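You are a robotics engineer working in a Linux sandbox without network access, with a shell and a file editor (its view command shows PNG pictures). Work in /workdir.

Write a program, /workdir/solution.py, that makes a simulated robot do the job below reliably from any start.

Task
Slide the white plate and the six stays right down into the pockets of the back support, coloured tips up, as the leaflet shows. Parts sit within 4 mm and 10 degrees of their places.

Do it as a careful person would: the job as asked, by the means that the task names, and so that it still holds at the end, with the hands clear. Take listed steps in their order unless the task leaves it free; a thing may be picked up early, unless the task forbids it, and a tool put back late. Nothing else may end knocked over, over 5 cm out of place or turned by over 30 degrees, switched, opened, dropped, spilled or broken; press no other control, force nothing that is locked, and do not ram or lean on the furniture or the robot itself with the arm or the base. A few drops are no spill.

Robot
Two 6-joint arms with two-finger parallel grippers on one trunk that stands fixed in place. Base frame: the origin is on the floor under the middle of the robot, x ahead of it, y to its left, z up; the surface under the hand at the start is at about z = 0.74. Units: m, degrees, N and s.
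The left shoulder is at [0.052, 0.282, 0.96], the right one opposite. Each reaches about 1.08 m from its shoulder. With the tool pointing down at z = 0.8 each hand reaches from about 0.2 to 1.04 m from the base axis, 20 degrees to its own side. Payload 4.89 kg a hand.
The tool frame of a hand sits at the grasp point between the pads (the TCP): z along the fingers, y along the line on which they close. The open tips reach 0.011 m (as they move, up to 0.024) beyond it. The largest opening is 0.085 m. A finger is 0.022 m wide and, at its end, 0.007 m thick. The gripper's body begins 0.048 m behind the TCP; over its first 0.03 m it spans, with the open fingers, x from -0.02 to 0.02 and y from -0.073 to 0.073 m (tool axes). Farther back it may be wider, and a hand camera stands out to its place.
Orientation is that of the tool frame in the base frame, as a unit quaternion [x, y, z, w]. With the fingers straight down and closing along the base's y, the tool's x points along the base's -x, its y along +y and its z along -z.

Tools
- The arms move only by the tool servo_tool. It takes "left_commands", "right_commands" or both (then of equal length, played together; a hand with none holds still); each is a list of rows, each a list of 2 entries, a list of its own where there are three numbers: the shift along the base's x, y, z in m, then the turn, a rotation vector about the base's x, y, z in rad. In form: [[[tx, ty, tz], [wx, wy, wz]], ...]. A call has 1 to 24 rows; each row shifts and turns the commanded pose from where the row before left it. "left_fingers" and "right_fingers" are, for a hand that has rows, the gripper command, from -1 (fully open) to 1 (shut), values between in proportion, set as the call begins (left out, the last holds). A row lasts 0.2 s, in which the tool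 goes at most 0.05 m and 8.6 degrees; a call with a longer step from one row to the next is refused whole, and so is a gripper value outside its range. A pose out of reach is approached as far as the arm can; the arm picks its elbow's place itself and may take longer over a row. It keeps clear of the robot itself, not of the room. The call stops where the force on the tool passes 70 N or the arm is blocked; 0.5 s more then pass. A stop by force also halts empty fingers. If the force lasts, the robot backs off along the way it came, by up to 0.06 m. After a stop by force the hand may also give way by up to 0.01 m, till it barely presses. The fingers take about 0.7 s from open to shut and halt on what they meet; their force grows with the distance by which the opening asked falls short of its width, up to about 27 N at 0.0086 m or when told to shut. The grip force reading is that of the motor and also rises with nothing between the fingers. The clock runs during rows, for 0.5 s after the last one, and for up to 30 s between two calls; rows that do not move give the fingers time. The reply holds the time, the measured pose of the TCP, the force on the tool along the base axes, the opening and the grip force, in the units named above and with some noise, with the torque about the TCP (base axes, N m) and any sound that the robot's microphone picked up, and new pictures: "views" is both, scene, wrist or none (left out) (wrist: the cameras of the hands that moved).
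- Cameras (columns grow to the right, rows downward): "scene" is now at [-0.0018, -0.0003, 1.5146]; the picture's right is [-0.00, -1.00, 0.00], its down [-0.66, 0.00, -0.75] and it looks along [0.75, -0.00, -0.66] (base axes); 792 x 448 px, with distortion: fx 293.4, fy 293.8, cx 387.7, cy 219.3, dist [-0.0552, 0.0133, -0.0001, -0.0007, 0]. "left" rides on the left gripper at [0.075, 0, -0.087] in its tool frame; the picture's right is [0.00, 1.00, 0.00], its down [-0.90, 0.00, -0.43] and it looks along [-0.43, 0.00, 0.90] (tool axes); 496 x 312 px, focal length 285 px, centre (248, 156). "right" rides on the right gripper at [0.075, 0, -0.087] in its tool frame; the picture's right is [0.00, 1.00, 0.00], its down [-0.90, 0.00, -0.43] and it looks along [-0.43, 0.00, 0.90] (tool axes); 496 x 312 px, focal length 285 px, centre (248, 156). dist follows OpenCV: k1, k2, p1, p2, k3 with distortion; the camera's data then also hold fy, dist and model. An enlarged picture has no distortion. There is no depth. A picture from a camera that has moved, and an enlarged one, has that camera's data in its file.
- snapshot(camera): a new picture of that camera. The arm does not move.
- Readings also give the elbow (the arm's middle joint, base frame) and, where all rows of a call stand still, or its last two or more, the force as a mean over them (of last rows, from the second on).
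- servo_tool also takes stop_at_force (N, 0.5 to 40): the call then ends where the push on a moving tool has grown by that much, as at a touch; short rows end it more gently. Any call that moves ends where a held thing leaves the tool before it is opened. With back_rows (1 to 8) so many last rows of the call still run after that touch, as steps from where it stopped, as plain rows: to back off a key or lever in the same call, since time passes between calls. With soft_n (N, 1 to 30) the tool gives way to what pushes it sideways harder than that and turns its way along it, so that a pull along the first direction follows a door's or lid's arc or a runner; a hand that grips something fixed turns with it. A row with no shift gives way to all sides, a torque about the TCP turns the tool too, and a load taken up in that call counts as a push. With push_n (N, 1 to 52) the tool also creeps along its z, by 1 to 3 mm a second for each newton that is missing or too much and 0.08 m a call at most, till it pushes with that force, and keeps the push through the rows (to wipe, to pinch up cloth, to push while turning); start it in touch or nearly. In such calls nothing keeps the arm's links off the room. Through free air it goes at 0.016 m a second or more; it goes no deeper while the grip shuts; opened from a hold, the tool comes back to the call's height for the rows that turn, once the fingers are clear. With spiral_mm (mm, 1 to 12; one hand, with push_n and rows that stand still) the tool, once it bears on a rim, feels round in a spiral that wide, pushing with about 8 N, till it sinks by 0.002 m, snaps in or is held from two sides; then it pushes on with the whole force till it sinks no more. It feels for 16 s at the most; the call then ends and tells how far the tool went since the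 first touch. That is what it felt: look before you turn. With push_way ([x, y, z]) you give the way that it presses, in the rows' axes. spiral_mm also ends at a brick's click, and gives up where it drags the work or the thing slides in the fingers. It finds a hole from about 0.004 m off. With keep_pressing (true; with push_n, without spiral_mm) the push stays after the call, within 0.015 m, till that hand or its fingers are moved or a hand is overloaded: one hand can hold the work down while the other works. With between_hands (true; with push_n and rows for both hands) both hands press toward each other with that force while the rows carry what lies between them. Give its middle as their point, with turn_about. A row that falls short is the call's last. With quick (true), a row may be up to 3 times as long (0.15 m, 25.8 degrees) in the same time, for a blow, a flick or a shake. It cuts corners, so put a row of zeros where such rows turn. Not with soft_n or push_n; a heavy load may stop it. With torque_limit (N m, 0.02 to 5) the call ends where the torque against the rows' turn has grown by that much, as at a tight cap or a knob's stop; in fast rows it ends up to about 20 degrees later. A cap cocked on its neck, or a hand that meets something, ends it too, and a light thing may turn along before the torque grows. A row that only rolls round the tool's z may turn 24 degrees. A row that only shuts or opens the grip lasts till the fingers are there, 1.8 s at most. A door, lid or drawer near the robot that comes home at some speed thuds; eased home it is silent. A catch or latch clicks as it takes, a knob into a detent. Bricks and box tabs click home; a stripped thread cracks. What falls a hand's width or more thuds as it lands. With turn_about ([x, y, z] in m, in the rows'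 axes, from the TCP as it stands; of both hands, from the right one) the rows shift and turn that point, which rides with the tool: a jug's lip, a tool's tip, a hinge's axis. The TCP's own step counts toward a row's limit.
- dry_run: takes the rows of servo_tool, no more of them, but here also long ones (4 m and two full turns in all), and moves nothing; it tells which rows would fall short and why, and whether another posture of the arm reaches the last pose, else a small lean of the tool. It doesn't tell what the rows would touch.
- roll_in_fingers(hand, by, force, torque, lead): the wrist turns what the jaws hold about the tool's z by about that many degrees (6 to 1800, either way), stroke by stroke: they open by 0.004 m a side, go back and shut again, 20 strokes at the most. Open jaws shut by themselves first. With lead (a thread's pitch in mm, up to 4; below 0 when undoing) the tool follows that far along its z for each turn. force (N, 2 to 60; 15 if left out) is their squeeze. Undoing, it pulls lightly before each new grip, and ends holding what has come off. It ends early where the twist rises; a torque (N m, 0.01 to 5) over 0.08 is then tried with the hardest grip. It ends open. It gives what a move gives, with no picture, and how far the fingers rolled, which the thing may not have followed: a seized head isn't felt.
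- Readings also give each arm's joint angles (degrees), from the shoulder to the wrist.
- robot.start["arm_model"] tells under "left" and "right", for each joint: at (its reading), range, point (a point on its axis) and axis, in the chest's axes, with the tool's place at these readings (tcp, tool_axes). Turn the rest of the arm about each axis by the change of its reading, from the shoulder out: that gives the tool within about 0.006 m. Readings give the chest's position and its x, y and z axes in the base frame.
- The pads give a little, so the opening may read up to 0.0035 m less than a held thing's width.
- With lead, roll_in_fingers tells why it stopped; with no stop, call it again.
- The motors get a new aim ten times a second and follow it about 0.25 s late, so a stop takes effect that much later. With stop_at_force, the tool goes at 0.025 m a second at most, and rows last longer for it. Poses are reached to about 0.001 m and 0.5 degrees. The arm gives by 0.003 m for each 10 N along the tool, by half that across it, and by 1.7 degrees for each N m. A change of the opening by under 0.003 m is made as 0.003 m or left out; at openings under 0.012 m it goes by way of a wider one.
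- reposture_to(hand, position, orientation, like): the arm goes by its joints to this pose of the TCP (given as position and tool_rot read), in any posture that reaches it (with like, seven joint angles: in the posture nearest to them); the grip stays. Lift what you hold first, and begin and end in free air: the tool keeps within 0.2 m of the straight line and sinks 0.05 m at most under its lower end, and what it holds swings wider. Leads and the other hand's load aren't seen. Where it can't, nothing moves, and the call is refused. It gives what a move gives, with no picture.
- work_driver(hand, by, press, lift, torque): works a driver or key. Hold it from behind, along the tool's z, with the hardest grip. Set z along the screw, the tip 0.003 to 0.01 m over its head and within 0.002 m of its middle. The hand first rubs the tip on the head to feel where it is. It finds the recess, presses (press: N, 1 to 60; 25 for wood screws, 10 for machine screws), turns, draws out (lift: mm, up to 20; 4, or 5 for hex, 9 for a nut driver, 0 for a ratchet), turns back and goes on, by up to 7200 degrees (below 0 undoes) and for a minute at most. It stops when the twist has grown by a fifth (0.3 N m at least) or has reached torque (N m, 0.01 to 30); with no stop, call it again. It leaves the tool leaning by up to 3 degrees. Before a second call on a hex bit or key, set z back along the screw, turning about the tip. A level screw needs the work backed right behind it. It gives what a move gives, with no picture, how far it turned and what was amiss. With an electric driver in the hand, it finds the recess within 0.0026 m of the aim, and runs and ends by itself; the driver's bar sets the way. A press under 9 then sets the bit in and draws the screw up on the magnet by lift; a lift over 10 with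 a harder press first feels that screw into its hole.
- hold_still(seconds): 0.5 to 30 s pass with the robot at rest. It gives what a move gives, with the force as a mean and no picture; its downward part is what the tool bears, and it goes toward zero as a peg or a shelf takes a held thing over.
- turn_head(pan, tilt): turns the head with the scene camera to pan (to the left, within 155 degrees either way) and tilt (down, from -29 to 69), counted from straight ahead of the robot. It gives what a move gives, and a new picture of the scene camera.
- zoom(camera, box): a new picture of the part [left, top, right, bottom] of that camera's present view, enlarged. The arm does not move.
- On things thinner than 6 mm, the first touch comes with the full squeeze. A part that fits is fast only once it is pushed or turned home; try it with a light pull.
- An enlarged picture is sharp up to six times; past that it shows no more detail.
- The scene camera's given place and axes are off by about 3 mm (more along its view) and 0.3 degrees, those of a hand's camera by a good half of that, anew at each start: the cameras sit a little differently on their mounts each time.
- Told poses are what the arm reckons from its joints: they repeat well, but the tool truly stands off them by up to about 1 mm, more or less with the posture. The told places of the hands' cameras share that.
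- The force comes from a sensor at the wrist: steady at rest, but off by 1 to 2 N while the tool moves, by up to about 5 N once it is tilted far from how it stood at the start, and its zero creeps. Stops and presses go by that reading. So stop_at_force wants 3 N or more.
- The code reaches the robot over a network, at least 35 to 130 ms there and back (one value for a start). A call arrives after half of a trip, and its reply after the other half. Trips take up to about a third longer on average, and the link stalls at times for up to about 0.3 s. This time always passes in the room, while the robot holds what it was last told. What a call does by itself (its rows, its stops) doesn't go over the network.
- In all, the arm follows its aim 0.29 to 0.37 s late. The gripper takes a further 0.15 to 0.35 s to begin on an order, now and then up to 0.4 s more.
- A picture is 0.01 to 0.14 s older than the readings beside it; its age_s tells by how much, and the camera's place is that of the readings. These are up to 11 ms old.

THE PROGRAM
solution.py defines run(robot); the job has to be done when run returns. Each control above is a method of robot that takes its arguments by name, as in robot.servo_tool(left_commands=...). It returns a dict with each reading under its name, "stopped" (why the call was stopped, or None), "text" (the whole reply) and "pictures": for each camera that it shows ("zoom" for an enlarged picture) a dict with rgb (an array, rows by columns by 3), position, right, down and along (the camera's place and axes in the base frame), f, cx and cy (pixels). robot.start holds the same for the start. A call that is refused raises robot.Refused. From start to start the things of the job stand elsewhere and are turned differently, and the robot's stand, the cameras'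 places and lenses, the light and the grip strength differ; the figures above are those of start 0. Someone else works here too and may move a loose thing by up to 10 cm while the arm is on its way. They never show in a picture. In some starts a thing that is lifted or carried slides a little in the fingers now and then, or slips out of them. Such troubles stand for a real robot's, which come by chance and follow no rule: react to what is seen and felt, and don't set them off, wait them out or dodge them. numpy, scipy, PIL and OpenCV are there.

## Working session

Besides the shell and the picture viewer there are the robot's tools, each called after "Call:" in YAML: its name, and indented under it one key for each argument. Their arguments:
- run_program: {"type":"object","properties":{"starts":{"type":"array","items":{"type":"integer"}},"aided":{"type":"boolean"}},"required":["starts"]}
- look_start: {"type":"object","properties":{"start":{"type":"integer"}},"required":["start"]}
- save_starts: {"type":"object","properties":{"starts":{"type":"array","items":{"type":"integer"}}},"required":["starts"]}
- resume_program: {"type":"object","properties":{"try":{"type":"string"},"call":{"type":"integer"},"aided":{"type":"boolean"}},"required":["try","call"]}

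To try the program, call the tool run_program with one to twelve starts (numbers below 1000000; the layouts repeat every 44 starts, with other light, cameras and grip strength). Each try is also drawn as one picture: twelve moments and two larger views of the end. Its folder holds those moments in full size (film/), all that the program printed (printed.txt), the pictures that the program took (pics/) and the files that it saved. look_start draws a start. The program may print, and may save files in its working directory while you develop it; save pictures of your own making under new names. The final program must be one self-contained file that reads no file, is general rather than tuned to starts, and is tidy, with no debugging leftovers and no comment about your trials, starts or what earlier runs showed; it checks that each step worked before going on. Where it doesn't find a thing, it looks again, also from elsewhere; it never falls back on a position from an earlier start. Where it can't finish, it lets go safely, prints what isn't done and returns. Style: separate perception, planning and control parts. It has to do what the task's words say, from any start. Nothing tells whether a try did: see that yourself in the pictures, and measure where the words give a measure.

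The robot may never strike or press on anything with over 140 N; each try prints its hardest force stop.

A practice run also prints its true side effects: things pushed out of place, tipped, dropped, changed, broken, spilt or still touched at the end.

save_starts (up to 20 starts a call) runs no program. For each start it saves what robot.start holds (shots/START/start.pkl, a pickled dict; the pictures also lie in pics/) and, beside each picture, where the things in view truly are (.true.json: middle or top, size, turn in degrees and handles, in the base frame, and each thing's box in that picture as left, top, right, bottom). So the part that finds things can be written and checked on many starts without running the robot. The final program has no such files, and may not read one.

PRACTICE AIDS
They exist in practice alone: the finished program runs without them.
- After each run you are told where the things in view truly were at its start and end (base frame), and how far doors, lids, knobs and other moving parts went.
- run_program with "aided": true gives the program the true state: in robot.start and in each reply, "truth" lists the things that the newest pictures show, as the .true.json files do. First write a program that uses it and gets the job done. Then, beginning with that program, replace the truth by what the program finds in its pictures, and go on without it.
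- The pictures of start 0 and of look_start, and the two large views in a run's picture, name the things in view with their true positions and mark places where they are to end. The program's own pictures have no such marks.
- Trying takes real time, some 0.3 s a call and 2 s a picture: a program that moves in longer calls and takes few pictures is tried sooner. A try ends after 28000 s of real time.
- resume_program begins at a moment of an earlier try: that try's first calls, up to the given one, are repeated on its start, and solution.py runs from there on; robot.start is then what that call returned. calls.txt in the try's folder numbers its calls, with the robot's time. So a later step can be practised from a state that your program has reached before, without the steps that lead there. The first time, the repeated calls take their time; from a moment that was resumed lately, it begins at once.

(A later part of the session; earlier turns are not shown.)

```bash
cd /workdir && ls && ls src runs && cat src/p0_head.py src/dbg.py src/p0b_model.py src/p1_core.py
```

```text
core.py
cstats.py
devlib.py
geomfit.py
kin_dev.py
models_dev.py
mont.py
motion_dev.py
partfit.py
pics
runs
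shots
solution.py
src
start0
t_find.py
tile.py
v
runs:
002_start1
003_start0
004_start0
005_start0
006_start0
007_start0
008_start0
009_start0
010_start0
011_start0
012_start0
012_start1
012_start10
012_start16
012_start17
012_start18
012_start2
012_start4
012_start5
012_start6
012_start8
012_start9

src:
dbg.py
p0_head.py
p0b_model.py
p1_core.py
p2_find.py
"""Slides the plate and the six stays into the pockets of the back support."""
from dataclasses import dataclass
from itertools import product
from typing import NamedTuple

import cv2
import numpy as np
from scipy.ndimage import gaussian_filter1d
from scipy.spatial.transform import Rotation

MM = 0.001
DEG = np.pi / 180
X, Y, UP = np.eye(3)


def unit(vectors):
    return vectors / np.maximum(np.linalg.norm(vectors, axis=-1, keepdims=True), 1e-12)


def turn(vector):
    return Rotation.from_rotvec(vector).as_matrix()


class Pose(NamedTuple):
    """A frame: its origin, and its axes as the columns of a matrix."""
    at: np.ndarray
    axes: np.ndarray

    @staticmethod
    def level(at, yaw=0.0):
        return Pose(np.array(at, float), turn(yaw * UP))

    @property
    def yaw(self):
        return np.arctan2(-self.axes[0, 1], self.axes[1, 1])

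    def apply(self, points):
        return np.asarray(points) @ self.axes.T + self.at

    def __matmul__(self, other):
        return Pose(self.apply(other.at), self.axes @ other.axes)

    def inverse(self):
        return Pose(-self.at @ self.axes, self.axes.T)

    def shifted(self, shift):
        return Pose(self.at + shift, self.axes)

    def nudged(self, changes):
        """Shifted along and turned about its own axes."""
        return self @ Pose(np.array(changes[:3], float), turn(changes[3:6]))


np.set_printoptions(precision=4, suppress=True, linewidth=200)


def log(*words):
    print("   .", *[np.round(w, 2) if isinstance(w, (float, np.floating)) or (isinstance(w, np.ndarray) and np.abs(w).max() > 1.5) else w for w in words])


# ======================================================================================
# The things of the job
#
# A part's frame sits on the top of its cap, a pocket's in the middle of its mouth, the
# support's in its middle pocket. In each, z runs up the length and y across the width.
# ======================================================================================

TABLE_Z = 0.74
MOUTH_Z = TABLE_Z + 0.211       # the middle pocket's mouth
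RACK_Z = TABLE_Z + 0.045
FOOT_Z = TABLE_Z + 0.008        # the lower end of a part that stands in its rack
RACK_HALF_WIDTH = 0.04
SLOT_LEAN = 2 * DEG             # a part rests against one side of its slot
CAP_HEIGHT = 0.02
CAP_HALF_THICKNESS = 0.004
BLADE_HALF_THICKNESS = 0.002
SEATED_HEIGHT = 0.021           # from the mouth to the top of a part that is right down


@dataclass(frozen=True)
class Kind:
    name: str
    colour: str
    length: float
    half_width: float           # of the cap; the blade is a millimetre less
    mouth: tuple                # x, y, z (mm) and yaw (degrees) of its left pocket on the support

    @property
    def tip(self):
        return -self.length * UP

    @property
    def cap(self):
        return -CAP_HEIGHT / 2 * UP


PLATE = Kind("white plate", "white", 0.202, 0.025, (0, 0, 0, 0))
RED = Kind("red stay", "red", 0.188, 0.009, (7.06, 53.12, -9.9, -15.3))
YELLOW = Kind("yellow stay", "yellow", 0.162, 0.009, (21.58, 89.42, -25.8, -28.4))
GREEN = Kind("green stay", "green", 0.135, 0.009, (45.83, 121.97, -41.6, -45.65))

SIGN = {"left": 1, "right": -1}
RACK_HALF_LENGTH = {"left": 0.112, "right": 0.086}
SLOTS = {"left": {YELLOW: -0.078, RED: -0.026, GREEN: 0.026, PLATE: 0.078},
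         "right": {GREEN: -0.052, YELLOW: 0.0, RED: 0.052}}


class Step(NamedTuple):
    """One part: it comes from this side's rack and goes into this side's pocket."""
    kind: Kind
    side: str

    def __str__(self):
        return self.kind.name if self.kind is PLATE else f"{self.side} {self.kind.name}"

    def mouth(self, support):
        x, y, z, yaw = self.kind.mouth
        sign = SIGN[self.side]
        return support @ Pose.level(np.array([x, sign * y, z]) * MM, sign * yaw * DEG)

    def seated(self, support):
        return self.mouth(support).shifted(SEATED_HEIGHT * UP)

    def in_rack(self, rack):
        foot = Pose(np.array([SLOTS[self.side][self.kind], 0, FOOT_Z - RACK_Z]), turn(-SLOT_LEAN * Y))
        return rack @ foot @ Pose.level(-self.kind.tip)


# The leaflet's order: the plate, then the pairs of stays from the middle outward.
STEPS = [Step(PLATE, "left")] + [Step(kind, side) for kind in (RED, YELLOW, GREEN) for side in SIGN]


# ======================================================================================
# Perception: cameras and edge fitting
# ======================================================================================

class View:
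    """A picture together with the camera that took it."""

    def __init__(self, picture):
        self.rgb = np.asarray(picture["rgb"], np.float32)
        self.height, self.width = self.rgb.shape[:2]
        self.origin = np.array(picture["position"], float)
        axes = np.array([picture["right"], picture["down"], picture["along"]], float)
        self.axes = Rotation.from_matrix(axes).as_matrix()
        self.focal = np.array([picture["f"], picture.get("fy", picture["f"])], float)
        self.centre = np.array([picture["cx"], picture["cy"]], float)
        self.radial = np.array(picture.get("dist", [0, 0]), float)[:2]

    def depth(self, points):
        return (points - self.origin) @ self.axes[2]

    def project(self, points):
        local = (np.asarray(points) - self.origin) @ self.axes.T
        flat = local[..., :2] / np.maximum(local[..., 2:], 1e-3)
        return flat * self._stretch(flat) * self.focal + self.centre

    def ray(self, pixels):
        seen = (np.asarray(pixels, float) - self.centre) / self.focal
        flat = seen
        for _ in range(5):
            flat = seen / self._stretch(flat)
        return unit(np.concatenate([flat, np.ones_like(flat[..., :1])], -1) @ self.axes)

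    def on_level(self, pixels, z):
        """Where the rays through the pixels meet the level plane at height z."""
        rays = self.ray(pixels)
        return self.origin + rays * (z - self.origin[2]) / np.minimum(rays[..., 2:], -1e-3)

    def holds(self, pixels, margin=1.0):
        return np.all((pixels > margin) & (pixels < [self.width - margin, self.height - margin]), -1)

    def sample(self, pixels, image=None):
        """Values of the picture (or of an image of its size) at an array of pixel places."""
        image = self.rgb if image is None else image
        flat = np.asarray(pixels, np.float32).reshape(-1, 2) - 0.5
        grid = np.resize(flat, (len(flat) // 1024 + 1, 1024, 2))
        values = cv2.remap(image, grid, None, cv2.INTER_LINEAR, borderMode=cv2.BORDER_REPLICATE)
        return values.reshape((-1,) + image.shape[2:])[:len(flat)].reshape(pixels.shape[:-1] + image.shape[2:])

    def _stretch(self, flat):
        r2 = np.minimum((flat ** 2).sum(-1, keepdims=True), 4.0)
        return 1 + self.radial[0] * r2 + self.radial[1] * r2 ** 2


class Edges(NamedTuple):
    """Short straight pieces of a model's edges."""
    middle: np.ndarray
    half: np.ndarray      # from the middle to one end
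    toward: np.ndarray    # across the edge, to the side where `mix` grows
    mix: np.ndarray       # weights of red, green and blue; zeros: any change of colour

    def placed(self, pose):
        return Edges(pose.apply(self.middle), self.half @ pose.axes.T, self.toward @ pose.axes.T, self.mix)

    def only(self, keep):
        return Edges(*(field[keep] for field in self))

    @staticmethod
    def of(rows):
        return Edges(*(np.array(column, float) for column in zip(*rows)))

    @staticmethod
    def join(groups):
        return Edges(*(np.concatenate(fields) for fields in zip(*groups)))


def edge_frames(view, edges):
    """Middles, half lengths and unit normals of the edges in the picture."""
    middle = view.project(edges.middle)
    half = (view.project(edges.middle + edges.half) - view.project(edges.middle - edges.half)) / 2
    normal = unit(half[:, ::-1] * [-1, 1])
    side = ((view.project(edges.middle + MM * edges.toward) - middle) * normal).sum(1)
    return middle, half, normal * np.where(side < 0, -1, 1)[:, None]


def edge_response(view, edges, offsets):
    """How sharply the colour changes at the given pixel offsets across each edge."""
    middle, half, normal = edge_frames(view, edges)
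    along = np.linspace(-1, 1, 11)
    pixels = (middle[:, None, None] + offsets[None, :, None, None] * normal[:, None, None]
              + along[None, None, :, None] * half[:, None, None])
    step = offsets[1] - offsets[0]
    slope = gaussian_filter1d(view.sample(pixels).mean(2), 1 / step, axis=1, order=1, mode="nearest") / step
    signed = np.einsum("nsc,nc->ns", slope, edges.mix)
    response = np.where(edges.mix.any(1)[:, None], signed, np.linalg.norm(slope, axis=2) / np.sqrt(3))
    return response * view.holds(pixels).all(2), middle, normal


def find_edges(view, edges, reach):
    """Looks across each edge, `reach` metres either way; gives its pixel, normal and a found flag."""
    reach_px = np.maximum(reach * view.focal[0] / view.depth(edges.middle), 1.5)
    count = int(2 * (reach_px.max() + 4))
    offsets = np.arange(-count, count + 1) / 2
    response, middle, normal = edge_response(view, edges, offsets)
    before, here, after = response[:, :-2], response[:, 1:-1], response[:, 2:]
    distance = np.abs(offsets[1:-1]) / reach_px[:, None]
    peaks = (here > before) & (here >= after) & (here > 1.0) & (distance < 1) & (before != 0) & (after != 0)
    merit = np.where(peaks, np.sqrt(np.abs(here)) * np.exp(-distance ** 2), 0)
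    best = np.arange(len(merit)), merit.argmax(1)
    bend = np.minimum(before[best] - 2 * here[best] + after[best], -1e-6)
    offset = offsets[1:-1][best[1]] + 0.25 * np.clip((before[best] - after[best]) / bend, -1, 1)
    return middle + offset[:, None] * normal, normal, peaks.any(1)


def fit_edges(views, model, spread, reaches):
    """Fits model(changes, view) -> Edges to the views, with `spread` as each change's prior.

    Gives the changes and, for each view, which edges lie on an edge of the picture."""
    spread = np.asarray(spread, float)
    changes = np.zeros(len(spread))
    for reach in reaches:
        seen = [find_edges(view, model(changes, view), reach) for view in views]
        found = np.concatenate([flags for _, _, flags in seen])
        size = np.concatenate([view.depth(model(changes, view).middle) / view.focal[0] for view in views])
        noise = np.hypot(0.3 * size, 0.06 * MM)

        def misfit(trial):
            return size * np.concatenate([((view.project(model(trial, view).middle) - pixel) * normal).sum(1)
                                          for view, (pixel, normal, _) in zip(views, seen)])

        base = misfit(changes)
        slopes = np.array([misfit(changes + 0.01 * step) - base for step in np.diag(spread)]).T / 0.01
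        move = np.zeros(len(spread))
        for scale in np.geomspace(reach / 2, reach / 8, 6):
            weight = found / noise ** 2 / (1 + ((base + slopes @ move) / np.maximum(scale, 2 * noise)) ** 2) ** 2
            normal_matrix = slopes.T @ (slopes * weight[:, None]) + np.eye(len(spread))
            move = np.linalg.solve(normal_matrix, -slopes.T @ (weight * base) - changes / spread)
        changes = changes + move * spread
    agree = found & (np.abs(misfit(changes)) < 4 * noise)
    return changes, np.split(agree, np.cumsum([len(flags) for _, _, flags in seen])[:-1])


def best_placement(view, edges, pose, grid, blur):
    """Of the pose nudged by each row of the grid, the one whose edges show best in the picture."""
    grid = np.asarray(grid, float)
    shown = edges.placed(pose)
    blur_px = max(0.7, blur * view.focal[0] / np.median(view.depth(shown.middle)))
    image = cv2.GaussianBlur(view.rgb, (0, 0), blur_px)
    across = 1.3 * blur_px * edge_frames(view, shown)[2]
    scores = []
    for rows in np.array_split(grid, len(grid) // 4000 + 1):
        turns = Rotation.from_rotvec(rows[:, 3:]).as_matrix()
        pixels = view.project(pose.apply(edges.middle @ turns.transpose(0, 2, 1) + rows[:, None, :3]))
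        change = view.sample(pixels + across, image) - view.sample(pixels - across, image)
        response = np.where(edges.mix.any(1), (change * edges.mix).sum(2), np.linalg.norm(change, axis=2) / np.sqrt(3))
        scores.append((response / (np.abs(response) + 15) * view.holds(pixels)).mean(1))
    return pose.nudged(grid[np.concatenate(scores).argmax()])


def pose_grid(x=(0, 1), y=(0, 1), z=(0, 1), roll=(0, 1), pitch=(0, 1), yaw=(0, 1)):
    """All combinations of nudges; each is given as (range either way, step)."""
    axes = [np.linspace(-span, span, 2 * round(span / step) + 1) for span, step in (x, y, z, roll, pitch, yaw)]
    return np.stack(np.meshgrid(*axes), -1).reshape(-1, 6)
```

```bash
cd /workdir && cat src/p2_find.py kin_dev.py motion_dev.py
```

```text
# ======================================================================================
# Perception: the support, the racks and the parts
# ======================================================================================

ANY_CHANGE, BRIGHTER, BLUER = (0, 0, 0), (0, 0, 1), (-1, 0, 1)
CAP_MIX = {"white": ANY_CHANGE, "red": (1, -1, 0), "yellow": (0.2, 0.8, -1), "green": (-1, 1, 0)}
HUES = {"red": (-14, 13, 0.45), "yellow": (42, 62, 0.55), "green": (105, 170, 0.3),
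        "wood": (20, 41, 0.2), "blue": (205, 255, 0.38)}     # hue from, hue to, least saturation


def colour_masks(view):
    """Masks of the named colours, judged against the picture's own white."""
    smooth = cv2.GaussianBlur(view.rgb, (0, 0), 0.8)
    pixels = smooth.reshape(-1, 3)[::7]
    pale = pixels.min(1)
    white = np.median(pixels[pale >= np.percentile(pale, 75)], axis=0)
    hue, saturation, value = cv2.split(cv2.cvtColor((smooth / white).astype(np.float32), cv2.COLOR_RGB2HSV))
    hue = (hue + 60) % 360 - 60
    return {name: ((hue > low) & (hue < high) & (saturation > least) & (value > 0.07)).astype(np.float32)
            for name, (low, high, least) in HUES.items()}


def blobs(view, mask, z):
    """The mask's patches as (place at height z, area in square metres, pixel)."""
    _, _, stats, centres = cv2.connectedComponentsWithStats(mask.astype(np.uint8))
    places = view.on_level(centres[1:] + 0.5, z)
    areas = stats[1:, cv2.CC_STAT_AREA] * (view.depth(places) / view.focal[0]) ** 2
    return [(place, area, pixel + 0.5) for place, area, pixel in zip(places, areas, centres[1:])
            if 0.2 < place[0] < 1.25 and abs(place[1]) < 0.8]


def rounded_outline(eye, centre, half, radius, axis, places, half_length, mix):
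    """Pieces of the two outline edges along one axis of a rounded box, as seen from the eye."""
    along, rows = np.eye(3)[axis], []
    for place, side in product(places, (-1, 1)):
        middle = point = centre + place * along
        for _ in range(2):
            outward = side * unit(np.cross(along, point - eye))
            point = middle + np.sign(outward) * (np.array(half) - radius) + radius * outward
        rows.append((point, half_length * along, -outward, mix))
    return rows


def cap_edges(kind, eye, sides=True):
    half, mix = (CAP_HALF_THICKNESS, kind.half_width, CAP_HEIGHT / 2), CAP_MIX[kind.colour]
    span = kind.half_width - 3 * MM
    rows = rounded_outline(eye, kind.cap, half, 3 * MM, 1, span * np.array([-0.75, -0.25, 0.25, 0.75]), span / 4, mix)
    if sides:
        rows += rounded_outline(eye, kind.cap, half, 3 * MM, 2, np.array([-4.5, 0, 4.5]) * MM, 2 * MM, mix)
    return Edges.of(rows)


def blade_edges(kind, eye, depths):
    """The blade's two long edges, at these distances below the part's top."""
    half = (BLADE_HALF_THICKNESS, kind.half_width - MM, kind.length / 2)
    places = kind.length / 2 - np.asarray(depths)
    return Edges.of(rounded_outline(eye, kind.tip / 2, half, 0.7 * MM, 2, places, 2 * MM, ANY_CHANGE))


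def tip_edges(kind, eye, mix):
    half = (BLADE_HALF_THICKNESS, kind.half_width - MM, kind.length / 2)
    span = kind.half_width - 4.5 * MM
    places = span * np.array([-0.75, -0.25, 0.25, 0.75])
    edges = Edges.of(rounded_outline(eye, kind.tip / 2, half, 0.7 * MM, 1, places, span / 4, mix))
    return edges.only(edges.middle[:, 2] < -kind.length / 2)


def mouth_edges(kind, filled):
    """A pocket's black binding and, unless a part fills it, the rim of its opening."""
    inner, rim, rows = kind.half_width - 0.17 * MM, -0.23 * MM, []
    for side in (-1, 1):
        for y in side * np.arange(4.2 * MM, inner - 3 * MM, 8 * MM):
            rows += [((-4.72 * MM, y, 0), 3 * MM * Y, X, BLUER), ((-5.15 * MM, y, -7.06 * MM), 3 * MM * Y, -UP, BLUER)]
            if not filled:
                rows += [((way * 2.83 * MM, y, rim), 3 * MM * Y, way * X, BRIGHTER) for way in (-1, 1)]
        for x in (-1.2 * MM, 1.2 * MM):
            rows.append(((x, side * (inner + 2.84 * MM), rim), 1.2 * MM * X, -side * Y, BRIGHTER))
            if not filled:
                rows.append(((x, side * inner, rim), 1.2 * MM * X, side * Y, BRIGHTER))
    return Edges.of(rows)


def support_edges(support, eye, filled, held=None):
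    """The edges of the pockets that face the eye, less those behind a held (kind, pose)."""
    local, here = support.inverse().apply(eye), Pose.level([0, 0, 0])
    facing = [step for step in STEPS if unit(step.mouth(here).inverse().apply(local))[0] < -0.08]
    edges = Edges.join([mouth_edges(step.kind, step in filled).placed(step.mouth(here)) for step in facing])
    if held is None:
        return edges
    kind, to_part = held[0], held[1].inverse()
    start, points = to_part.apply(eye), (to_part @ support).apply(edges.middle)
    crossing = start + (points - start) * ((start[0] + BLADE_HALF_THICKNESS) / (start[0] - points[:, :1]))
    hidden = (np.abs(crossing[:, 1]) < kind.half_width + 0.2 * MM) & (crossing[:, 2] > -kind.length - 2 * MM)
    return edges.only(~hidden)


def base_plate_edges():
    """The near part of the dark base plate's outline and the white label, for a first search."""
    top, darker = TABLE_Z + 0.012 - MOUTH_Z, (-1, 0, 0)
    rows = []
    for side in (-1, 1):
        rows += [((0.012, side * y, top - 0.012), 0.01 * Y, X, darker) for y in np.linspace(0.06, 0.155, 6)]
        rows += [((x, side * 0.165, top), 0.005 * X, -side * Y, darker) for x in np.linspace(0.02, 0.09, 6)]
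        rows += [((-0.005, y, -0.1385 + side * 0.006), 0.004 * Y, -side * UP, (1, 0, 0)) for y in (-0.012, 0, 0.012)]
        rows += [((-0.005, side * 0.02, z), 0.002 * UP, -side * Y, (1, 0, 0)) for z in (-0.141, -0.136)]
    return Edges.of(rows)


def spot_support(view):
    """A rough pose of the support from its blue belt and its base plate, or None."""
    belt = cv2.morphologyEx(colour_masks(view)["blue"], cv2.MORPH_CLOSE, np.ones((7, 7)))
    patches = [(area, place) for place, area, _ in blobs(view, belt, MOUTH_Z - 0.09)
               if 0.01 < area < 0.06 and place[0] < 1.0 and abs(place[1]) < 0.45]
    if not patches:
        return None
    place = max(patches, key=lambda patch: patch[0])[1]
    guess = Pose.level([place[0] - 0.015, place[1], MOUTH_Z])
    grid = pose_grid(x=(0.04, 0.004), y=(0.04, 0.004), yaw=(30 * DEG, 1.5 * DEG))
    return best_placement(view, base_plate_edges(), guess, grid, 3 * MM)


def measure_support(views, guess, filled, held=None, search=0.0):
    """The support's pose from its pockets, or None; searches the last view `search` metres around."""
    eye = views[0].origin
    if search:
        grid = pose_grid(x=(search, 1.2 * MM), y=(search, 1.2 * MM), yaw=(200 * DEG * search, 0.7 * DEG))
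        guess = best_placement(views[-1], support_edges(guess, eye, filled, held), guess, grid, 0.9 * MM)
    edges = support_edges(guess, eye, filled, held)
    spread = [2 * MM, 2 * MM, 1.5 * MM, 0.1 * DEG, 0.1 * DEG, 1 * DEG]
    changes, agree = fit_edges(views, lambda trial, _: edges.placed(guess.nudged(trial)), spread,
                               [1.6 * MM, 1.0 * MM, 0.6 * MM])
    support = guess.nudged(changes)
    in_view = views[-1].holds(views[-1].project(support.apply(edges.middle)), 8)
    log("support", changes[:3] / MM, changes[3:] / DEG, [int(a.sum()) for a in agree], in_view.sum())
    return support if agree[-1].sum() >= max(10, 0.45 * in_view.sum()) else None


def find_rack(view, side, standing, support):
    """The pose of this side's rack, from the caps that stand in it and its wood, or None."""
    masks = colour_masks(view)
    stays = [step for step in standing if step.kind is not PLATE]
    here = Pose.level([0, 0, RACK_Z])
    caps = np.array([step.in_rack(here).apply(step.kind.cap) for step in stays])
    length, width = RACK_HALF_LENGTH[side] - 4 * MM, RACK_HALF_WIDTH - 4 * MM
    rim = [(x, y) for x in np.linspace(-length, length, 9) for y in (-width, width)]
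    rim += [(x, y) for x in (-length, length) for y in (-width / 2, width / 2)]
    block = np.array([(x, y, z) for x, y in rim for z in (RACK_Z, TABLE_Z + 0.012)])
    wood = cv2.GaussianBlur(masks["wood"], (0, 0), 1.0)
    yaws = np.arange(-180, 180, 1.5) * DEG
    turns = Rotation.from_rotvec(yaws[:, None] * UP).as_matrix()
    seen = [[place for place, area, _ in blobs(view, masks[step.kind.colour], cap[2])
             if 0.7e-4 < area < 8e-4 and SIGN[side] * (place[1] - support.at[1]) > 0]
            for step, cap in zip(stays, caps)]
    best, best_score = None, 0.0
    for cap, places in zip(caps, seen):
        for place in places:
            origins = place - turns @ cap
            pixels = view.project(block @ turns.transpose(0, 2, 1) + origins[:, None])
            cover = (view.sample(pixels, wood) * view.holds(pixels)).mean(1)
            score = cover + 0.03 * np.cos(yaws)
            for other, others in zip(caps, seen):
                if others:
                    miss = np.linalg.norm((turns @ other + origins)[:, None] - np.array(others), axis=2).min(1)
                    score += 0.2 * np.exp(-(miss / 0.008) ** 2)
            pick = np.argmax(score * (cover > 0.55))
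            if cover[pick] > 0.55 and score[pick] > best_score:
                best, best_score = Pose.level(origins[pick] + RACK_Z * UP, yaws[pick]), score[pick]
    log("rack", side, best_score, None if best is None else (best.at, best.yaw / DEG))
    return best


def has_colour(view, kind, part):
    """Whether the cap of the part at this pose shows the colour of its kind."""
    patch = np.array([kind.cap + [0, y, z] for y in (-0.004, 0, 0.004) for z in (-0.003, 0.003)])
    red, green, blue = np.median(view.sample(view.project(part.apply(patch))), axis=0)
    return {"white": min(red, green, blue) > 0.62 * max(red, green, blue) > 30,
            "red": red > 1.6 * max(green, blue),
            "yellow": min(red, green) > 1.8 * blue and green > 0.66 * red,
            "green": green > 1.15 * red and green > 1.1 * blue}[kind.colour]


def measure_upright(view, kind, guess, search, blade=0.06):
    """The pose of an upright part whose cap and `blade` metres below it show, or None."""
    eye = guess.inverse().apply(view.origin)
    edges = cap_edges(kind, eye)
    if blade:
        edges = Edges.join([edges, blade_edges(kind, eye, CAP_HEIGHT + np.linspace(0.008, blade, 6))])
    grid = pose_grid(x=(search, MM), y=(search, MM), yaw=(4 * DEG, 4 * DEG))
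    guess = best_placement(view, edges, guess, grid, 0.7 * MM)
    spread = [3 * MM, 3 * MM, 1.2 * MM, 1 * DEG, 1.5 * DEG, 5 * DEG]
    changes, (agree,) = fit_edges([view], lambda trial, _: edges.placed(guess.nudged(trial)), spread,
                                  [1.5 * MM, 1.0 * MM, 0.6 * MM])
    part = guess.nudged(changes)
    log("upright", part.at, Rotation.from_matrix(part.axes).as_euler("xyz", degrees=True), agree.mean(), has_colour(view, kind, part))
    return part if agree.mean() > 0.55 and has_colour(view, kind, part) else None


def measure_held(views, kind, guess, search):
    """The pose of the part in the fingers from close views of its tip, its cap and all of it, or None.

    With `search` it may have slid or swung between the pads since the guess was made."""
    def outline(pose):
        eye = pose.inverse().apply(views[0].origin)
        depths = kind.length - 0.006 - (kind.length - 0.045) * np.linspace(0, 1, 14) ** 1.7
        return tip_edges(kind, eye, (1, 0, 0)), cap_edges(kind, eye, sides=False), blade_edges(kind, eye, depths)

    tip_view, cap_view, whole_view = views
    if search:
        tip, cap, blade = outline(guess)
        grid = pose_grid(x=(0.008, 0.002), y=(0.002, 0.001), z=(0.016, 0.001), pitch=(16 * DEG, 0.4 * DEG))
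        guess = best_placement(whole_view, Edges.join([tip, tip, tip, cap, blade]), guess, grid, 0.6 * MM)
    tip, cap, blade = outline(guess)
    edges = Edges.join([tip, cap, blade])
    spread = [2 * MM, 2 * MM, 2 * MM, 1 * DEG, 1.5 * DEG, 1 * DEG]
    reaches = [2.5 * MM, 1.5 * MM, 0.8 * MM, 0.5 * MM]
    changes, agree = fit_edges(views, lambda trial, _: edges.placed(guess.nudged(trial)), spread, reaches)
    tips, caps = len(tip.middle), len(cap.middle)
    shares = agree[0][:tips].mean(), agree[1][tips:tips + caps].mean(), agree[2][tips + caps:].mean()
    log("held", changes[:3] / MM, changes[3:] / DEG, np.array(shares))
    return guess.nudged(changes) if min(shares) >= 0.5 else None


import numpy as np,pickle
from scipy.spatial.transform import Rotation as Rot
class Kin:
    def __init__(s,start,side):
        m=start['arm_model'][side];k=[0,1,3,4,5,6]
        C=np.array(start['chest axes']).T;o=np.array(start['chest position'])
        s.at=np.radians(np.array(m['at'])[k]);s.range=np.radians(np.array(m['range'])[k])
        s.point=np.array(m['point'])[k]@C.T+o;ax=np.array(m['axis'])[k]@C.T;s.axis=ax/np.linalg.norm(ax,axis=1)[:,None]
        s.tcp=C@m['tcp']+o;s.R=Rot.from_matrix(C@np.array(m['tool_axes']).T).as_matrix()
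    def fk(s,q):
        R=np.eye(3);t=np.zeros(3);pts=[];axs=[]
        Rs=Rot.from_rotvec(s.axis*(q-s.at)[:,None]).as_matrix()
        for i in range(6):
            pts.append(R@s.point[i]+t);axs.append(R@s.axis[i])
            t=R@(s.point[i]-Rs[i]@s.point[i])+t;R=R@Rs[i]
        return R@s.tcp+t,R@s.R,np.array(pts),np.array(axs)
    def ik(s,p,R,q):
        q=q.copy()
        for it in range(60):
            x,M,pts,axs=s.fk(q)
            e=np.r_[p-x,0.3*Rot.from_matrix(R@M.T).as_rotvec()]
            if np.linalg.norm(e)<2e-4: return q
            J=np.vstack([np.cross(axs,x-pts).T,0.3*axs.T])
            dq=J.T@np.linalg.solve(J@J.T+1e-4*np.eye(6),e)
            q=np.clip(q+dq*min(1,0.4/np.abs(dq).max()),s.range[:,0],s.range[:,1])
        return None
if __name__=='__main__':
    np.set_printoptions(precision=3,suppress=True)
    from motion_dev import down
    st=pickle.load(open('shots/0/start.pkl','rb'))
    K=Kin(st,'right');print(K.fk(np.radians([24.2,31.5,56.5,88,90,24.2]))[:3],K.fk(np.radians([46.1,23.1,124.6,192.2,126,30.8]))[0])
    K=Kin(st,'left')
    for p in [(0.99,0.317,0.99),(0.93,0.29,0.99),(0.68,0,1.16),(0.76,-0.05,1.16),(0.8,-0.1,1.16)]:
        for pitch in (0,-10,-20,-30,-45,-60):
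            q=K.ik(np.array(p),down(0,pitch).as_matrix(),K.at);print(p,pitch,None if q is None else np.degrees(q).round())
import numpy as np, cv2
from scipy.spatial.transform import Rotation as Rot
np.set_printoptions(precision=4,suppress=True,linewidth=200)
class Arm:
    def __init__(s,robot,side):
        s.robot=robot;s.side=side;s.read(robot.start)
    def read(s,r):
        s.last=r
        s.p=np.array(r[s.side+'_position']);s.R=Rot.from_quat(r[s.side+'_tool_rot'])
        s.f=np.array(r[s.side+'_force']);s.t=np.array(r[s.side+'_torque']);s.gap=r[s.side+'_finger_gap']
    def rows(s,rows,fingers=None,**kw):
        if fingers is not None: kw[s.side+'_fingers']=fingers
        while rows:
            r=s.robot.servo_tool(**{s.side+'_commands':rows[:24]},**kw);rows=rows[24:]
            s.read(r)
            if r['stopped']:
                print('stopped',r['stopped']); return r
        return r
    def go(s,p,R=None,step=0.04,ang=7,still=1,**kw):
        R=s.R if R is None else R
        d=np.array(p)-s.p;w=(R*s.R.inv()).as_rotvec()
        n=max(1,int(np.ceil(max(np.linalg.norm(d)/step,np.degrees(np.linalg.norm(w))/ang))))
        return s.rows([[list(d/n),list(w/n)]]*n+[[[0,0,0],[0,0,0]]]*still,**kw)
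    def grip(s,gap,n=5):
        return s.rows([[[0,0,0],[0,0,0]]]*n,fingers=float(np.clip(1-2*gap/0.085,-1,1)))
    def cam(s):
        R=s.R.as_matrix()
        return dict(position=s.p+R@CAM,right=R[:,1],down=R@np.array([-0.9035,0,-0.4286]),along=R@ALONG,f=284.7,cx=248,cy=156)
    def zoom(s,P,width):
        return zoom_at(s.robot,s.side,s.cam(),P,width,(496,312))
def zoom_at(robot,name,c,P,width,size):
    q=np.array([c['right'],c['down'],c['along']])@(np.array(P)-c['position'])
    u=c['f']*q[0]/q[2]+c['cx'];v=c['f']*q[1]/q[2]+c['cy']
    w=min(size[0],width*c['f']/q[2]);h=w*size[1]/size[0]
    u=np.clip(u,w/2,size[0]-w/2);v=np.clip(v,h/2,size[1]-h/2)
    return robot.zoom(camera=name,box=[int(u-w/2),int(v-h/2),int(u+w/2),int(v+h/2)])
DOWN=Rot.from_quat([0,1,0,0])
def down(yaw=0,pitch=0):
    return Rot.from_euler('z',yaw,degrees=True)*Rot.from_euler('y',pitch,degrees=True)*DOWN
CAM=np.array([0.075,0,-0.087]);ALONG=np.array([-0.4286,0,0.9035])
def view_pose(target,dist,yaw,pitch):
    R=down(yaw,pitch)
    return np.array(target)-R.apply(ALONG)*dist-R.apply(CAM),R
def show(a,tag): print(tag,a.last['time_s'],a.p,a.f,a.t,a.gap,a.last[a.side+'_finger_force'],a.last['stopped'])
def scene_zoom(robot,P,w):
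    c=robot.start['pictures']['scene']
    return zoom_at(robot,'scene',c,P,w,(792,448))
```

```bash
cd /workdir && cat models_dev.py devlib.py tile.py t_find.py; cat solution.py | head -80
```

```text
ANY=(0,0,0);BLUE=(0,0,1);BLUER=(-1,0,1)
def pocket_edges(h):
    rows=[]
    for s in(-1,1):
        for y in np.arange(4.2*MM,h-3*MM,8*MM):
            a=3*MM*Y
            rows+=[((-2.83*MM,s*y,-0.23*MM),a,-X,BLUE),((2.83*MM,s*y,-0.23*MM),a,X,BLUE),((-4.72*MM,s*y,0),a,X,BLUER),((-5.15*MM,s*y,-7.06*MM),a,-UP,BLUER)]
        rows+=[((0,s*h,-0.23*MM),2*MM*X,s*Y,BLUE),((0,s*(h+2.84*MM),-0.23*MM),3*MM*X,-s*Y,BLUE)]
    return Edges.of(rows)
POCK={0:(0,0,0,0),1:(7.06,53.12,-9.9,-15.3),2:(21.58,89.42,-25.8,-28.4),3:(45.83,121.97,-41.6,-45.65)}
def pocket_pose(S,i):
    x,y,z,a=POCK[abs(i)];s=np.sign(i)
    return S@Pose.level(np.array([x,s*y,z])*MM,s*a*DEG)
def box_outline(eye,centre,half,r,axis,places,length,mix=(0,0,0)):
    rows=[]
    for t in places:
        c=np.array(centre,float);c[axis]+=t;a=np.eye(3)[axis]
        for s in(-1,1):
            p=c
            for _ in range(2):
                m=s*unit(np.cross(a,p-eye));p=c+np.sign(m)*(np.array(half)-r)+r*m
            rows.append((p,a*length,-m,mix))
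    return rows
def part_edges(eye,W,L):
    hc=0.02;w=W-MM
    cap=box_outline(eye,(0,0,-hc/2),(4*MM,W,hc/2),3*MM,1,[-W/3,W/3],W/4)
    bl=box_outline(eye,(0,0,-L/2),(2*MM,w,L/2),0.7*MM,2,-L/2+0.006+np.linspace(0,1,16)**2*(L-0.045),0.002)
    bl+=box_outline(eye,(0,0,-L/2),(2*MM,w,L/2),0.7*MM,1,[-w/3,w/3],w/5)[0::2]
    return Edges.of(cap+bl)
def tool_of(view):
    Rc=np.array([[0,1,0],[-0.9035,0,-0.4286],[-0.4286,0,0.9035]])
    A=Rotation.from_matrix(view.axes.T@Rc).as_matrix()
    return Pose(view.origin-A@CAM,A)
def look(A,P,M,W,L,reaches):
    V=[View(A.zoom(M.at,max(0.07,3.2*W))['pictures']['zoom']),View(A.zoom(M.at,0.25)['pictures']['zoom']),View(A.zoom(P.at-[0,0,0.02],0.09)['pictures']['zoom'])]
    E=part_edges(P.inverse().apply(V[0].origin),W,L)
    x,ok=fit_edges(V,lambda x,v:E.placed(P.nudged(x)),[2*MM,2*MM,2*MM,DEG,2*DEG,DEG],reaches)
    P=P.nudged(x);print(' part',x[:3]/MM,x[3:]/DEG,[o.sum() for o in ok])
    F=pocket_edges(W-0.17*MM)
    x,ok=fit_edges(V[:2],lambda x,v:F.placed(M.nudged(x)),[1.5*MM,1.5*MM,1.5*MM,0.2*DEG,0.2*DEG,0.3*DEG],reaches)
    M=M.nudged(x);print(' mouth',x[:3]/MM,x[3:]/DEG,[o.sum() for o in ok])
    rel=M.inverse()@P
    print(' tip rel',rel.apply([0,0,-L])/MM,Rotation.from_matrix(rel.axes).as_rotvec()/DEG)
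    return P,M,tool_of(V[0])
def tool(A): return Pose(A.p,A.R.as_matrix())
def goto(A,T,**kw): return A.go(T.at,Rot.from_matrix(T.axes),**kw)
import numpy as np, cv2, json
from scipy.spatial.transform import Rotation as Rot
def load(path):
    c=json.load(open(path+'.json'))
    for k in ('position','right','down','along'): c[k]=np.array(c[k],float)
    c['rgb']=cv2.imread(path+'.png')[:,:,::-1].copy()
    return c
def axes(c):
    R=np.array([c['right'],c['down'],c['along']]); u,s,v=np.linalg.svd(R); return u@v
def proj(c,P):
    q=(np.asarray(P)-c['position'])@axes(c).T
    return np.stack([c['f']*q[...,0]/q[...,2]+c['cx'],c['f']*q[...,1]/q[...,2]+c['cy']],-1)
def ray(c,uv):
    uv=np.asarray(uv,float)
    d=np.stack([(uv[...,0]-c['cx'])/c['f'],(uv[...,1]-c['cy'])/c['f'],np.ones(uv.shape[:-1])],-1)@axes(c)
    return d/np.linalg.norm(d,axis=-1,keepdims=True)
def onz(c,uv,z):
    d=ray(c,uv); return c['position']+d*((z-c['position'][2])/d[...,2])[...,None]
def tri(obs):
    A=np.zeros((3,3));b=np.zeros(3)
    for c,uv in obs:
        d=ray(c,uv);M=np.eye(3)-np.outer(d,d);A+=M;b+=M@c['position']
    return np.linalg.solve(A,b)
import sys,cv2,numpy as np
out=sys.argv[1];cols=int(sys.argv[2]);w=int(sys.argv[3]);g=float(sys.argv[4])
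ims=[]
for f in sys.argv[5:]:
    im=cv2.imread(f)
    im=(255*(im/255.)**g).astype(np.uint8);sc=w/im.shape[1]
    im=cv2.resize(im,(w,round(im.shape[0]*sc)),interpolation=cv2.INTER_CUBIC if sc>1 else cv2.INTER_AREA)
    cv2.putText(im,f.split('/')[-1][:-4],(3,14),0,0.5,(0,0,255),1)
    ims.append(im)
H=max(i.shape[0] for i in ims);W=max(i.shape[1] for i in ims)
ims=[cv2.copyMakeBorder(i,0,H-i.shape[0],0,W-i.shape[1],0) for i in ims]
while len(ims)%cols: ims.append(np.zeros_like(ims[0]))
cv2.imwrite(out,np.vstack([np.hstack(ims[i:i+cols]) for i in range(0,len(ims),cols)]))
from core import *
import core
from devlib import load
import json,glob,time
for s in [0,1,2,4,5,6,8,9,10,16,17,18]:
    th=json.load(open(f'shots/{s}/pics/000_scene.true.json'))['things']
    F=[f[:-4] for f in sorted(glob.glob(f'runs/012_start{s}/pics/*.png')) if '000_' not in f]
    V=[View(load(f)) for f in F];L=[];core.log=lambda *a:L.append(a)
    t=time.time();S0=spot_support(V[0]);S=measure_support([V[1]],S0,[],search=0.01)
    print(s,'S',S0.at.round(3),round(S0.yaw/DEG,1),None if S is None else ((S.at-S0.at).round(4),round(S.yaw/DEG,1)),L[-1][3:],round(time.time()-t,1))
    for side,v,kind in(('left',V[3],PLATE),('right',V[5],RED)):
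        tt=[t for t in th if t['name'].split()[0] in(kind.colour,'lumbar' if kind is PLATE else '') and SIGN[side]*(t['centre'][1]-S0.at[1])>0][0]
        out=[]
        for st in([k for k in STEPS if k.side==side],[Step(GREEN,side)]):
            R=find_rack(V[0],side,st,S0)
            if R is None: out.append(None);continue
            P=Step(kind,side).in_rack(R)
            out.append((((P.apply(kind.tip/2)-tt['centre'])[:2]/MM).round(0).tolist(),round(R.yaw/DEG-tt['yaw']-90),round(float(L[-1][2]),2)))
            if len(st)>1: P0=P
        Q=measure_upright(v,kind,P0,0.018)
        print('   ',side,out,None if Q is None else (((Q.apply(kind.tip/2)-tt['centre'])/MM).round(1).tolist(),L[-1][2].round(1).tolist(),tt['yaw']+90,round(float(L[-1][3]),2)))
"""Slides the plate and the six stays into the pockets of the back support."""
from dataclasses import dataclass
from itertools import product
from typing import NamedTuple

import cv2
import numpy as np
from scipy.ndimage import gaussian_filter1d
from scipy.spatial.transform import Rotation

MM = 0.001
DEG = np.pi / 180
X, Y, UP = np.eye(3)


def unit(vectors):
    return vectors / np.maximum(np.linalg.norm(vectors, axis=-1, keepdims=True), 1e-12)


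def turn(vector):
    return Rotation.from_rotvec(vector).as_matrix()


class Pose(NamedTuple):
    """A frame: its origin, and its axes as the columns of a matrix."""
    at: np.ndarray
    axes: np.ndarray

    @staticmethod
    def level(at, yaw=0.0):
        return Pose(np.array(at, float), turn(yaw * UP))

    @property
    def yaw(self):
        return np.arctan2(-self.axes[0, 1], self.axes[1, 1])

    def apply(self, points):
        return np.asarray(points) @ self.axes.T + self.at

    def __matmul__(self, other):
        return Pose(self.apply(other.at), self.axes @ other.axes)

    def inverse(self):
        return Pose(-self.at @ self.axes, self.axes.T)

    def shifted(self, shift):
        return Pose(self.at + shift, self.axes)

    def nudged(self, changes):
        """Shifted along and turned about its own axes."""
        return self @ Pose(np.array(changes[:3], float), turn(changes[3:6]))


# ======================================================================================
# Perception: cameras and edge fitting
# ======================================================================================

class View:
    """A picture together with the camera that took it."""

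    def __init__(self, picture):
        self.rgb = np.asarray(picture["rgb"], np.float32)
        self.height, self.width = self.rgb.shape[:2]
        self.origin = np.array(picture["position"], float)
        axes = np.array([picture["right"], picture["down"], picture["along"]], float)
        self.axes = Rotation.from_matrix(axes).as_matrix()
        self.focal = np.array([picture["f"], picture.get("fy", picture["f"])], float)
        self.centre = np.array([picture["cx"], picture["cy"]], float)
        self.radial = np.array(picture.get("dist", [0, 0]), float)[:2]

    def depth(self, points):
        return (points - self.origin) @ self.axes[2]

    def project(self, points):
        local = (np.asarray(points) - self.origin) @ self.axes.T
        flat = local[..., :2] / np.maximum(local[..., 2:], 1e-3)
        return flat * self._stretch(flat) * self.focal + self.centre

    def ray(self, pixels):
        seen = (np.asarray(pixels, float) - self.centre) / self.focal
```

```bash
cd /workdir && ls runs/007_start0 runs/007_start0/pics; cat runs/007_start0/calls.txt | cut -c1-250; ls runs/012_start6/pics; tail -60 solution.py
```

```text
runs/007_start0:
calls.txt
film
film.png
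pics
printed.txt
solution.py

runs/007_start0/pics:
000_left.json
000_left.png
000_right.json
000_right.png
000_scene.json
000_scene.png
006_left.json
006_left.png
011_left.json
011_left.png
012_zoom.json
012_zoom.png
013_zoom.json
013_zoom.png
014_zoom.json
014_zoom.png
015_zoom.json
015_zoom.png
016_right.json
016_right.png
018_zoom.json
018_zoom.png
1 2.0 s servo_tool
2 4.6 s servo_tool
3 6.3 s servo_tool
4 8.7 s servo_tool
5 8.8 s snapshot
6 11.2 s servo_tool
7 12.9 s servo_tool
8 14.5 s servo_tool
9 17.3 s servo_tool
10 17.4 s zoom
11 17.5 s zoom
12 17.6 s zoom
13 17.7 s zoom
14 21.6 s servo_tool
15 21.7 s zoom
000_left.json
000_left.png
000_right.json
000_right.png
000_scene.json
000_scene.png
003_zoom.json
003_zoom.png
004_zoom.json
004_zoom.png
005_left.json
005_left.png
007_zoom.json
007_zoom.png
008_right.json
008_right.png
009_zoom.json
009_zoom.png
    rows=[]
    for s in(-1,1):
        for y in np.arange(4.2*MM,h-3*MM,8*MM):
            a=3*MM*Y
            rows+=[((-2.83*MM,s*y,-0.23*MM),a,-X,BLUE),((2.83*MM,s*y,-0.23*MM),a,X,BLUE),((-4.72*MM,s*y,0),a,X,BLUER),((-5.15*MM,s*y,-7.06*MM),a,-UP,BLUER)]
        rows+=[((0,s*h,-0.23*MM),2*MM*X,s*Y,BLUE),((0,s*(h+2.84*MM),-0.23*MM),3*MM*X,-s*Y,BLUE)]
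    return Edges.of(rows)
POCK={0:(0,0,0,0),1:(7.06,53.12,-9.9,-15.3),2:(21.58,89.42,-25.8,-28.4),3:(45.83,121.97,-41.6,-45.65)}
def pocket_pose(S,i):
    x,y,z,a=POCK[abs(i)];s=np.sign(i)
    return S@Pose.level(np.array([x,s*y,z])*MM,s*a*DEG)
def box_outline(eye,centre,half,r,axis,places,length,mix=(0,0,0)):
    rows=[]
    for t in places:
        c=np.array(centre,float);c[axis]+=t;a=np.eye(3)[axis]
        for s in(-1,1):
            p=c
            for _ in range(2):
                m=s*unit(np.cross(a,p-eye));p=c+np.sign(m)*(np.array(half)-r)+r*m
            rows.append((p,a*length,-m,mix))
    return rows
def part_edges(eye,W,L):
    hc=0.02;w=W-MM
    cap=box_outline(eye,(0,0,-hc/2),(4*MM,W,hc/2),3*MM,1,[-W/3,W/3],W/4)
    bl=box_outline(eye,(0,0,-L/2),(2*MM,w,L/2),0.7*MM,2,-L/2+0.006+np.linspace(0,1,16)**2*(L-0.045),0.002)
    bl+=box_outline(eye,(0,0,-L/2),(2*MM,w,L/2),0.7*MM,1,[-w/3,w/3],w/5)[0::2]
    return Edges.of(cap+bl)
def tool_of(view):
    Rc=np.array([[0,1,0],[-0.9035,0,-0.4286],[-0.4286,0,0.9035]])
    A=Rotation.from_matrix(view.axes.T@Rc).as_matrix()
    return Pose(view.origin-A@CAM,A)
def look(A,P,M,W,L,reaches):
    V=[View(A.zoom(M.at,max(0.07,3.2*W))['pictures']['zoom']),View(A.zoom(M.at,0.25)['pictures']['zoom']),View(A.zoom(P.at-[0,0,0.02],0.09)['pictures']['zoom'])]
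    E=part_edges(P.inverse().apply(V[0].origin),W,L)
    x,ok=fit_edges(V,lambda x,v:E.placed(P.nudged(x)),[2*MM,2*MM,2*MM,DEG,2*DEG,DEG],reaches)
    P=P.nudged(x);print(' part',x[:3]/MM,x[3:]/DEG,[o.sum() for o in ok])
    F=pocket_edges(W-0.17*MM)
    x,ok=fit_edges(V[:2],lambda x,v:F.placed(M.nudged(x)),[1.5*MM,1.5*MM,1.5*MM,0.2*DEG,0.2*DEG,0.3*DEG],reaches)
    M=M.nudged(x);print(' mouth',x[:3]/MM,x[3:]/DEG,[o.sum() for o in ok])
    rel=M.inverse()@P
    print(' tip rel',rel.apply([0,0,-L])/MM,Rotation.from_matrix(rel.axes).as_rotvec()/DEG)
    return P,M,tool_of(V[0])
def tool(A): return Pose(A.p,A.R.as_matrix())
def goto(A,T,**kw): return A.go(T.at,Rot.from_matrix(T.axes),**kw)
def run(robot):
    L=Arm(robot,'left');R=Arm(robot,'right')
    th=robot.start['truth']
    L.go([0.40,0.38,1.27],down());R.go([0.40,-0.38,1.27],down())
    v=View(robot.start['pictures']['scene'])
    px=v.project(np.array(list(product((0.55,1.08),(-0.5,0.58),(0.74,0.96)))))
    lo=np.maximum(px.min(0),0);hi=np.minimum(px.max(0),[792,448])
    robot.zoom(camera='scene',box=[int(lo[0]),int(lo[1]),int(hi[0]),int(hi[1])])
    pl=[t for t in th if t['name']=='lumbar plate'][0]
    rr=[t for t in th if t['name']=='red tipped stay'];rr.sort(key=lambda t:t['centre'][1])
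    mid=(np.array(rr[0]['centre'])+rr[1]['centre'])/2
    scene_zoom(robot,[0.72,mid[1],0.85],0.5)
    for A,t in((L,pl),(R,rr[0])):
        top=np.array([*t['centre'][:2],t['foot_top_z'][1]]);q=down(t['yaw']+90,-20)
        A.go(top-q.apply([0,0,0.075]),q,views='wrist');A.zoom(top-[0,0,0.02],0.14)
        print(A.last[A.side+'_joint angles'])
```

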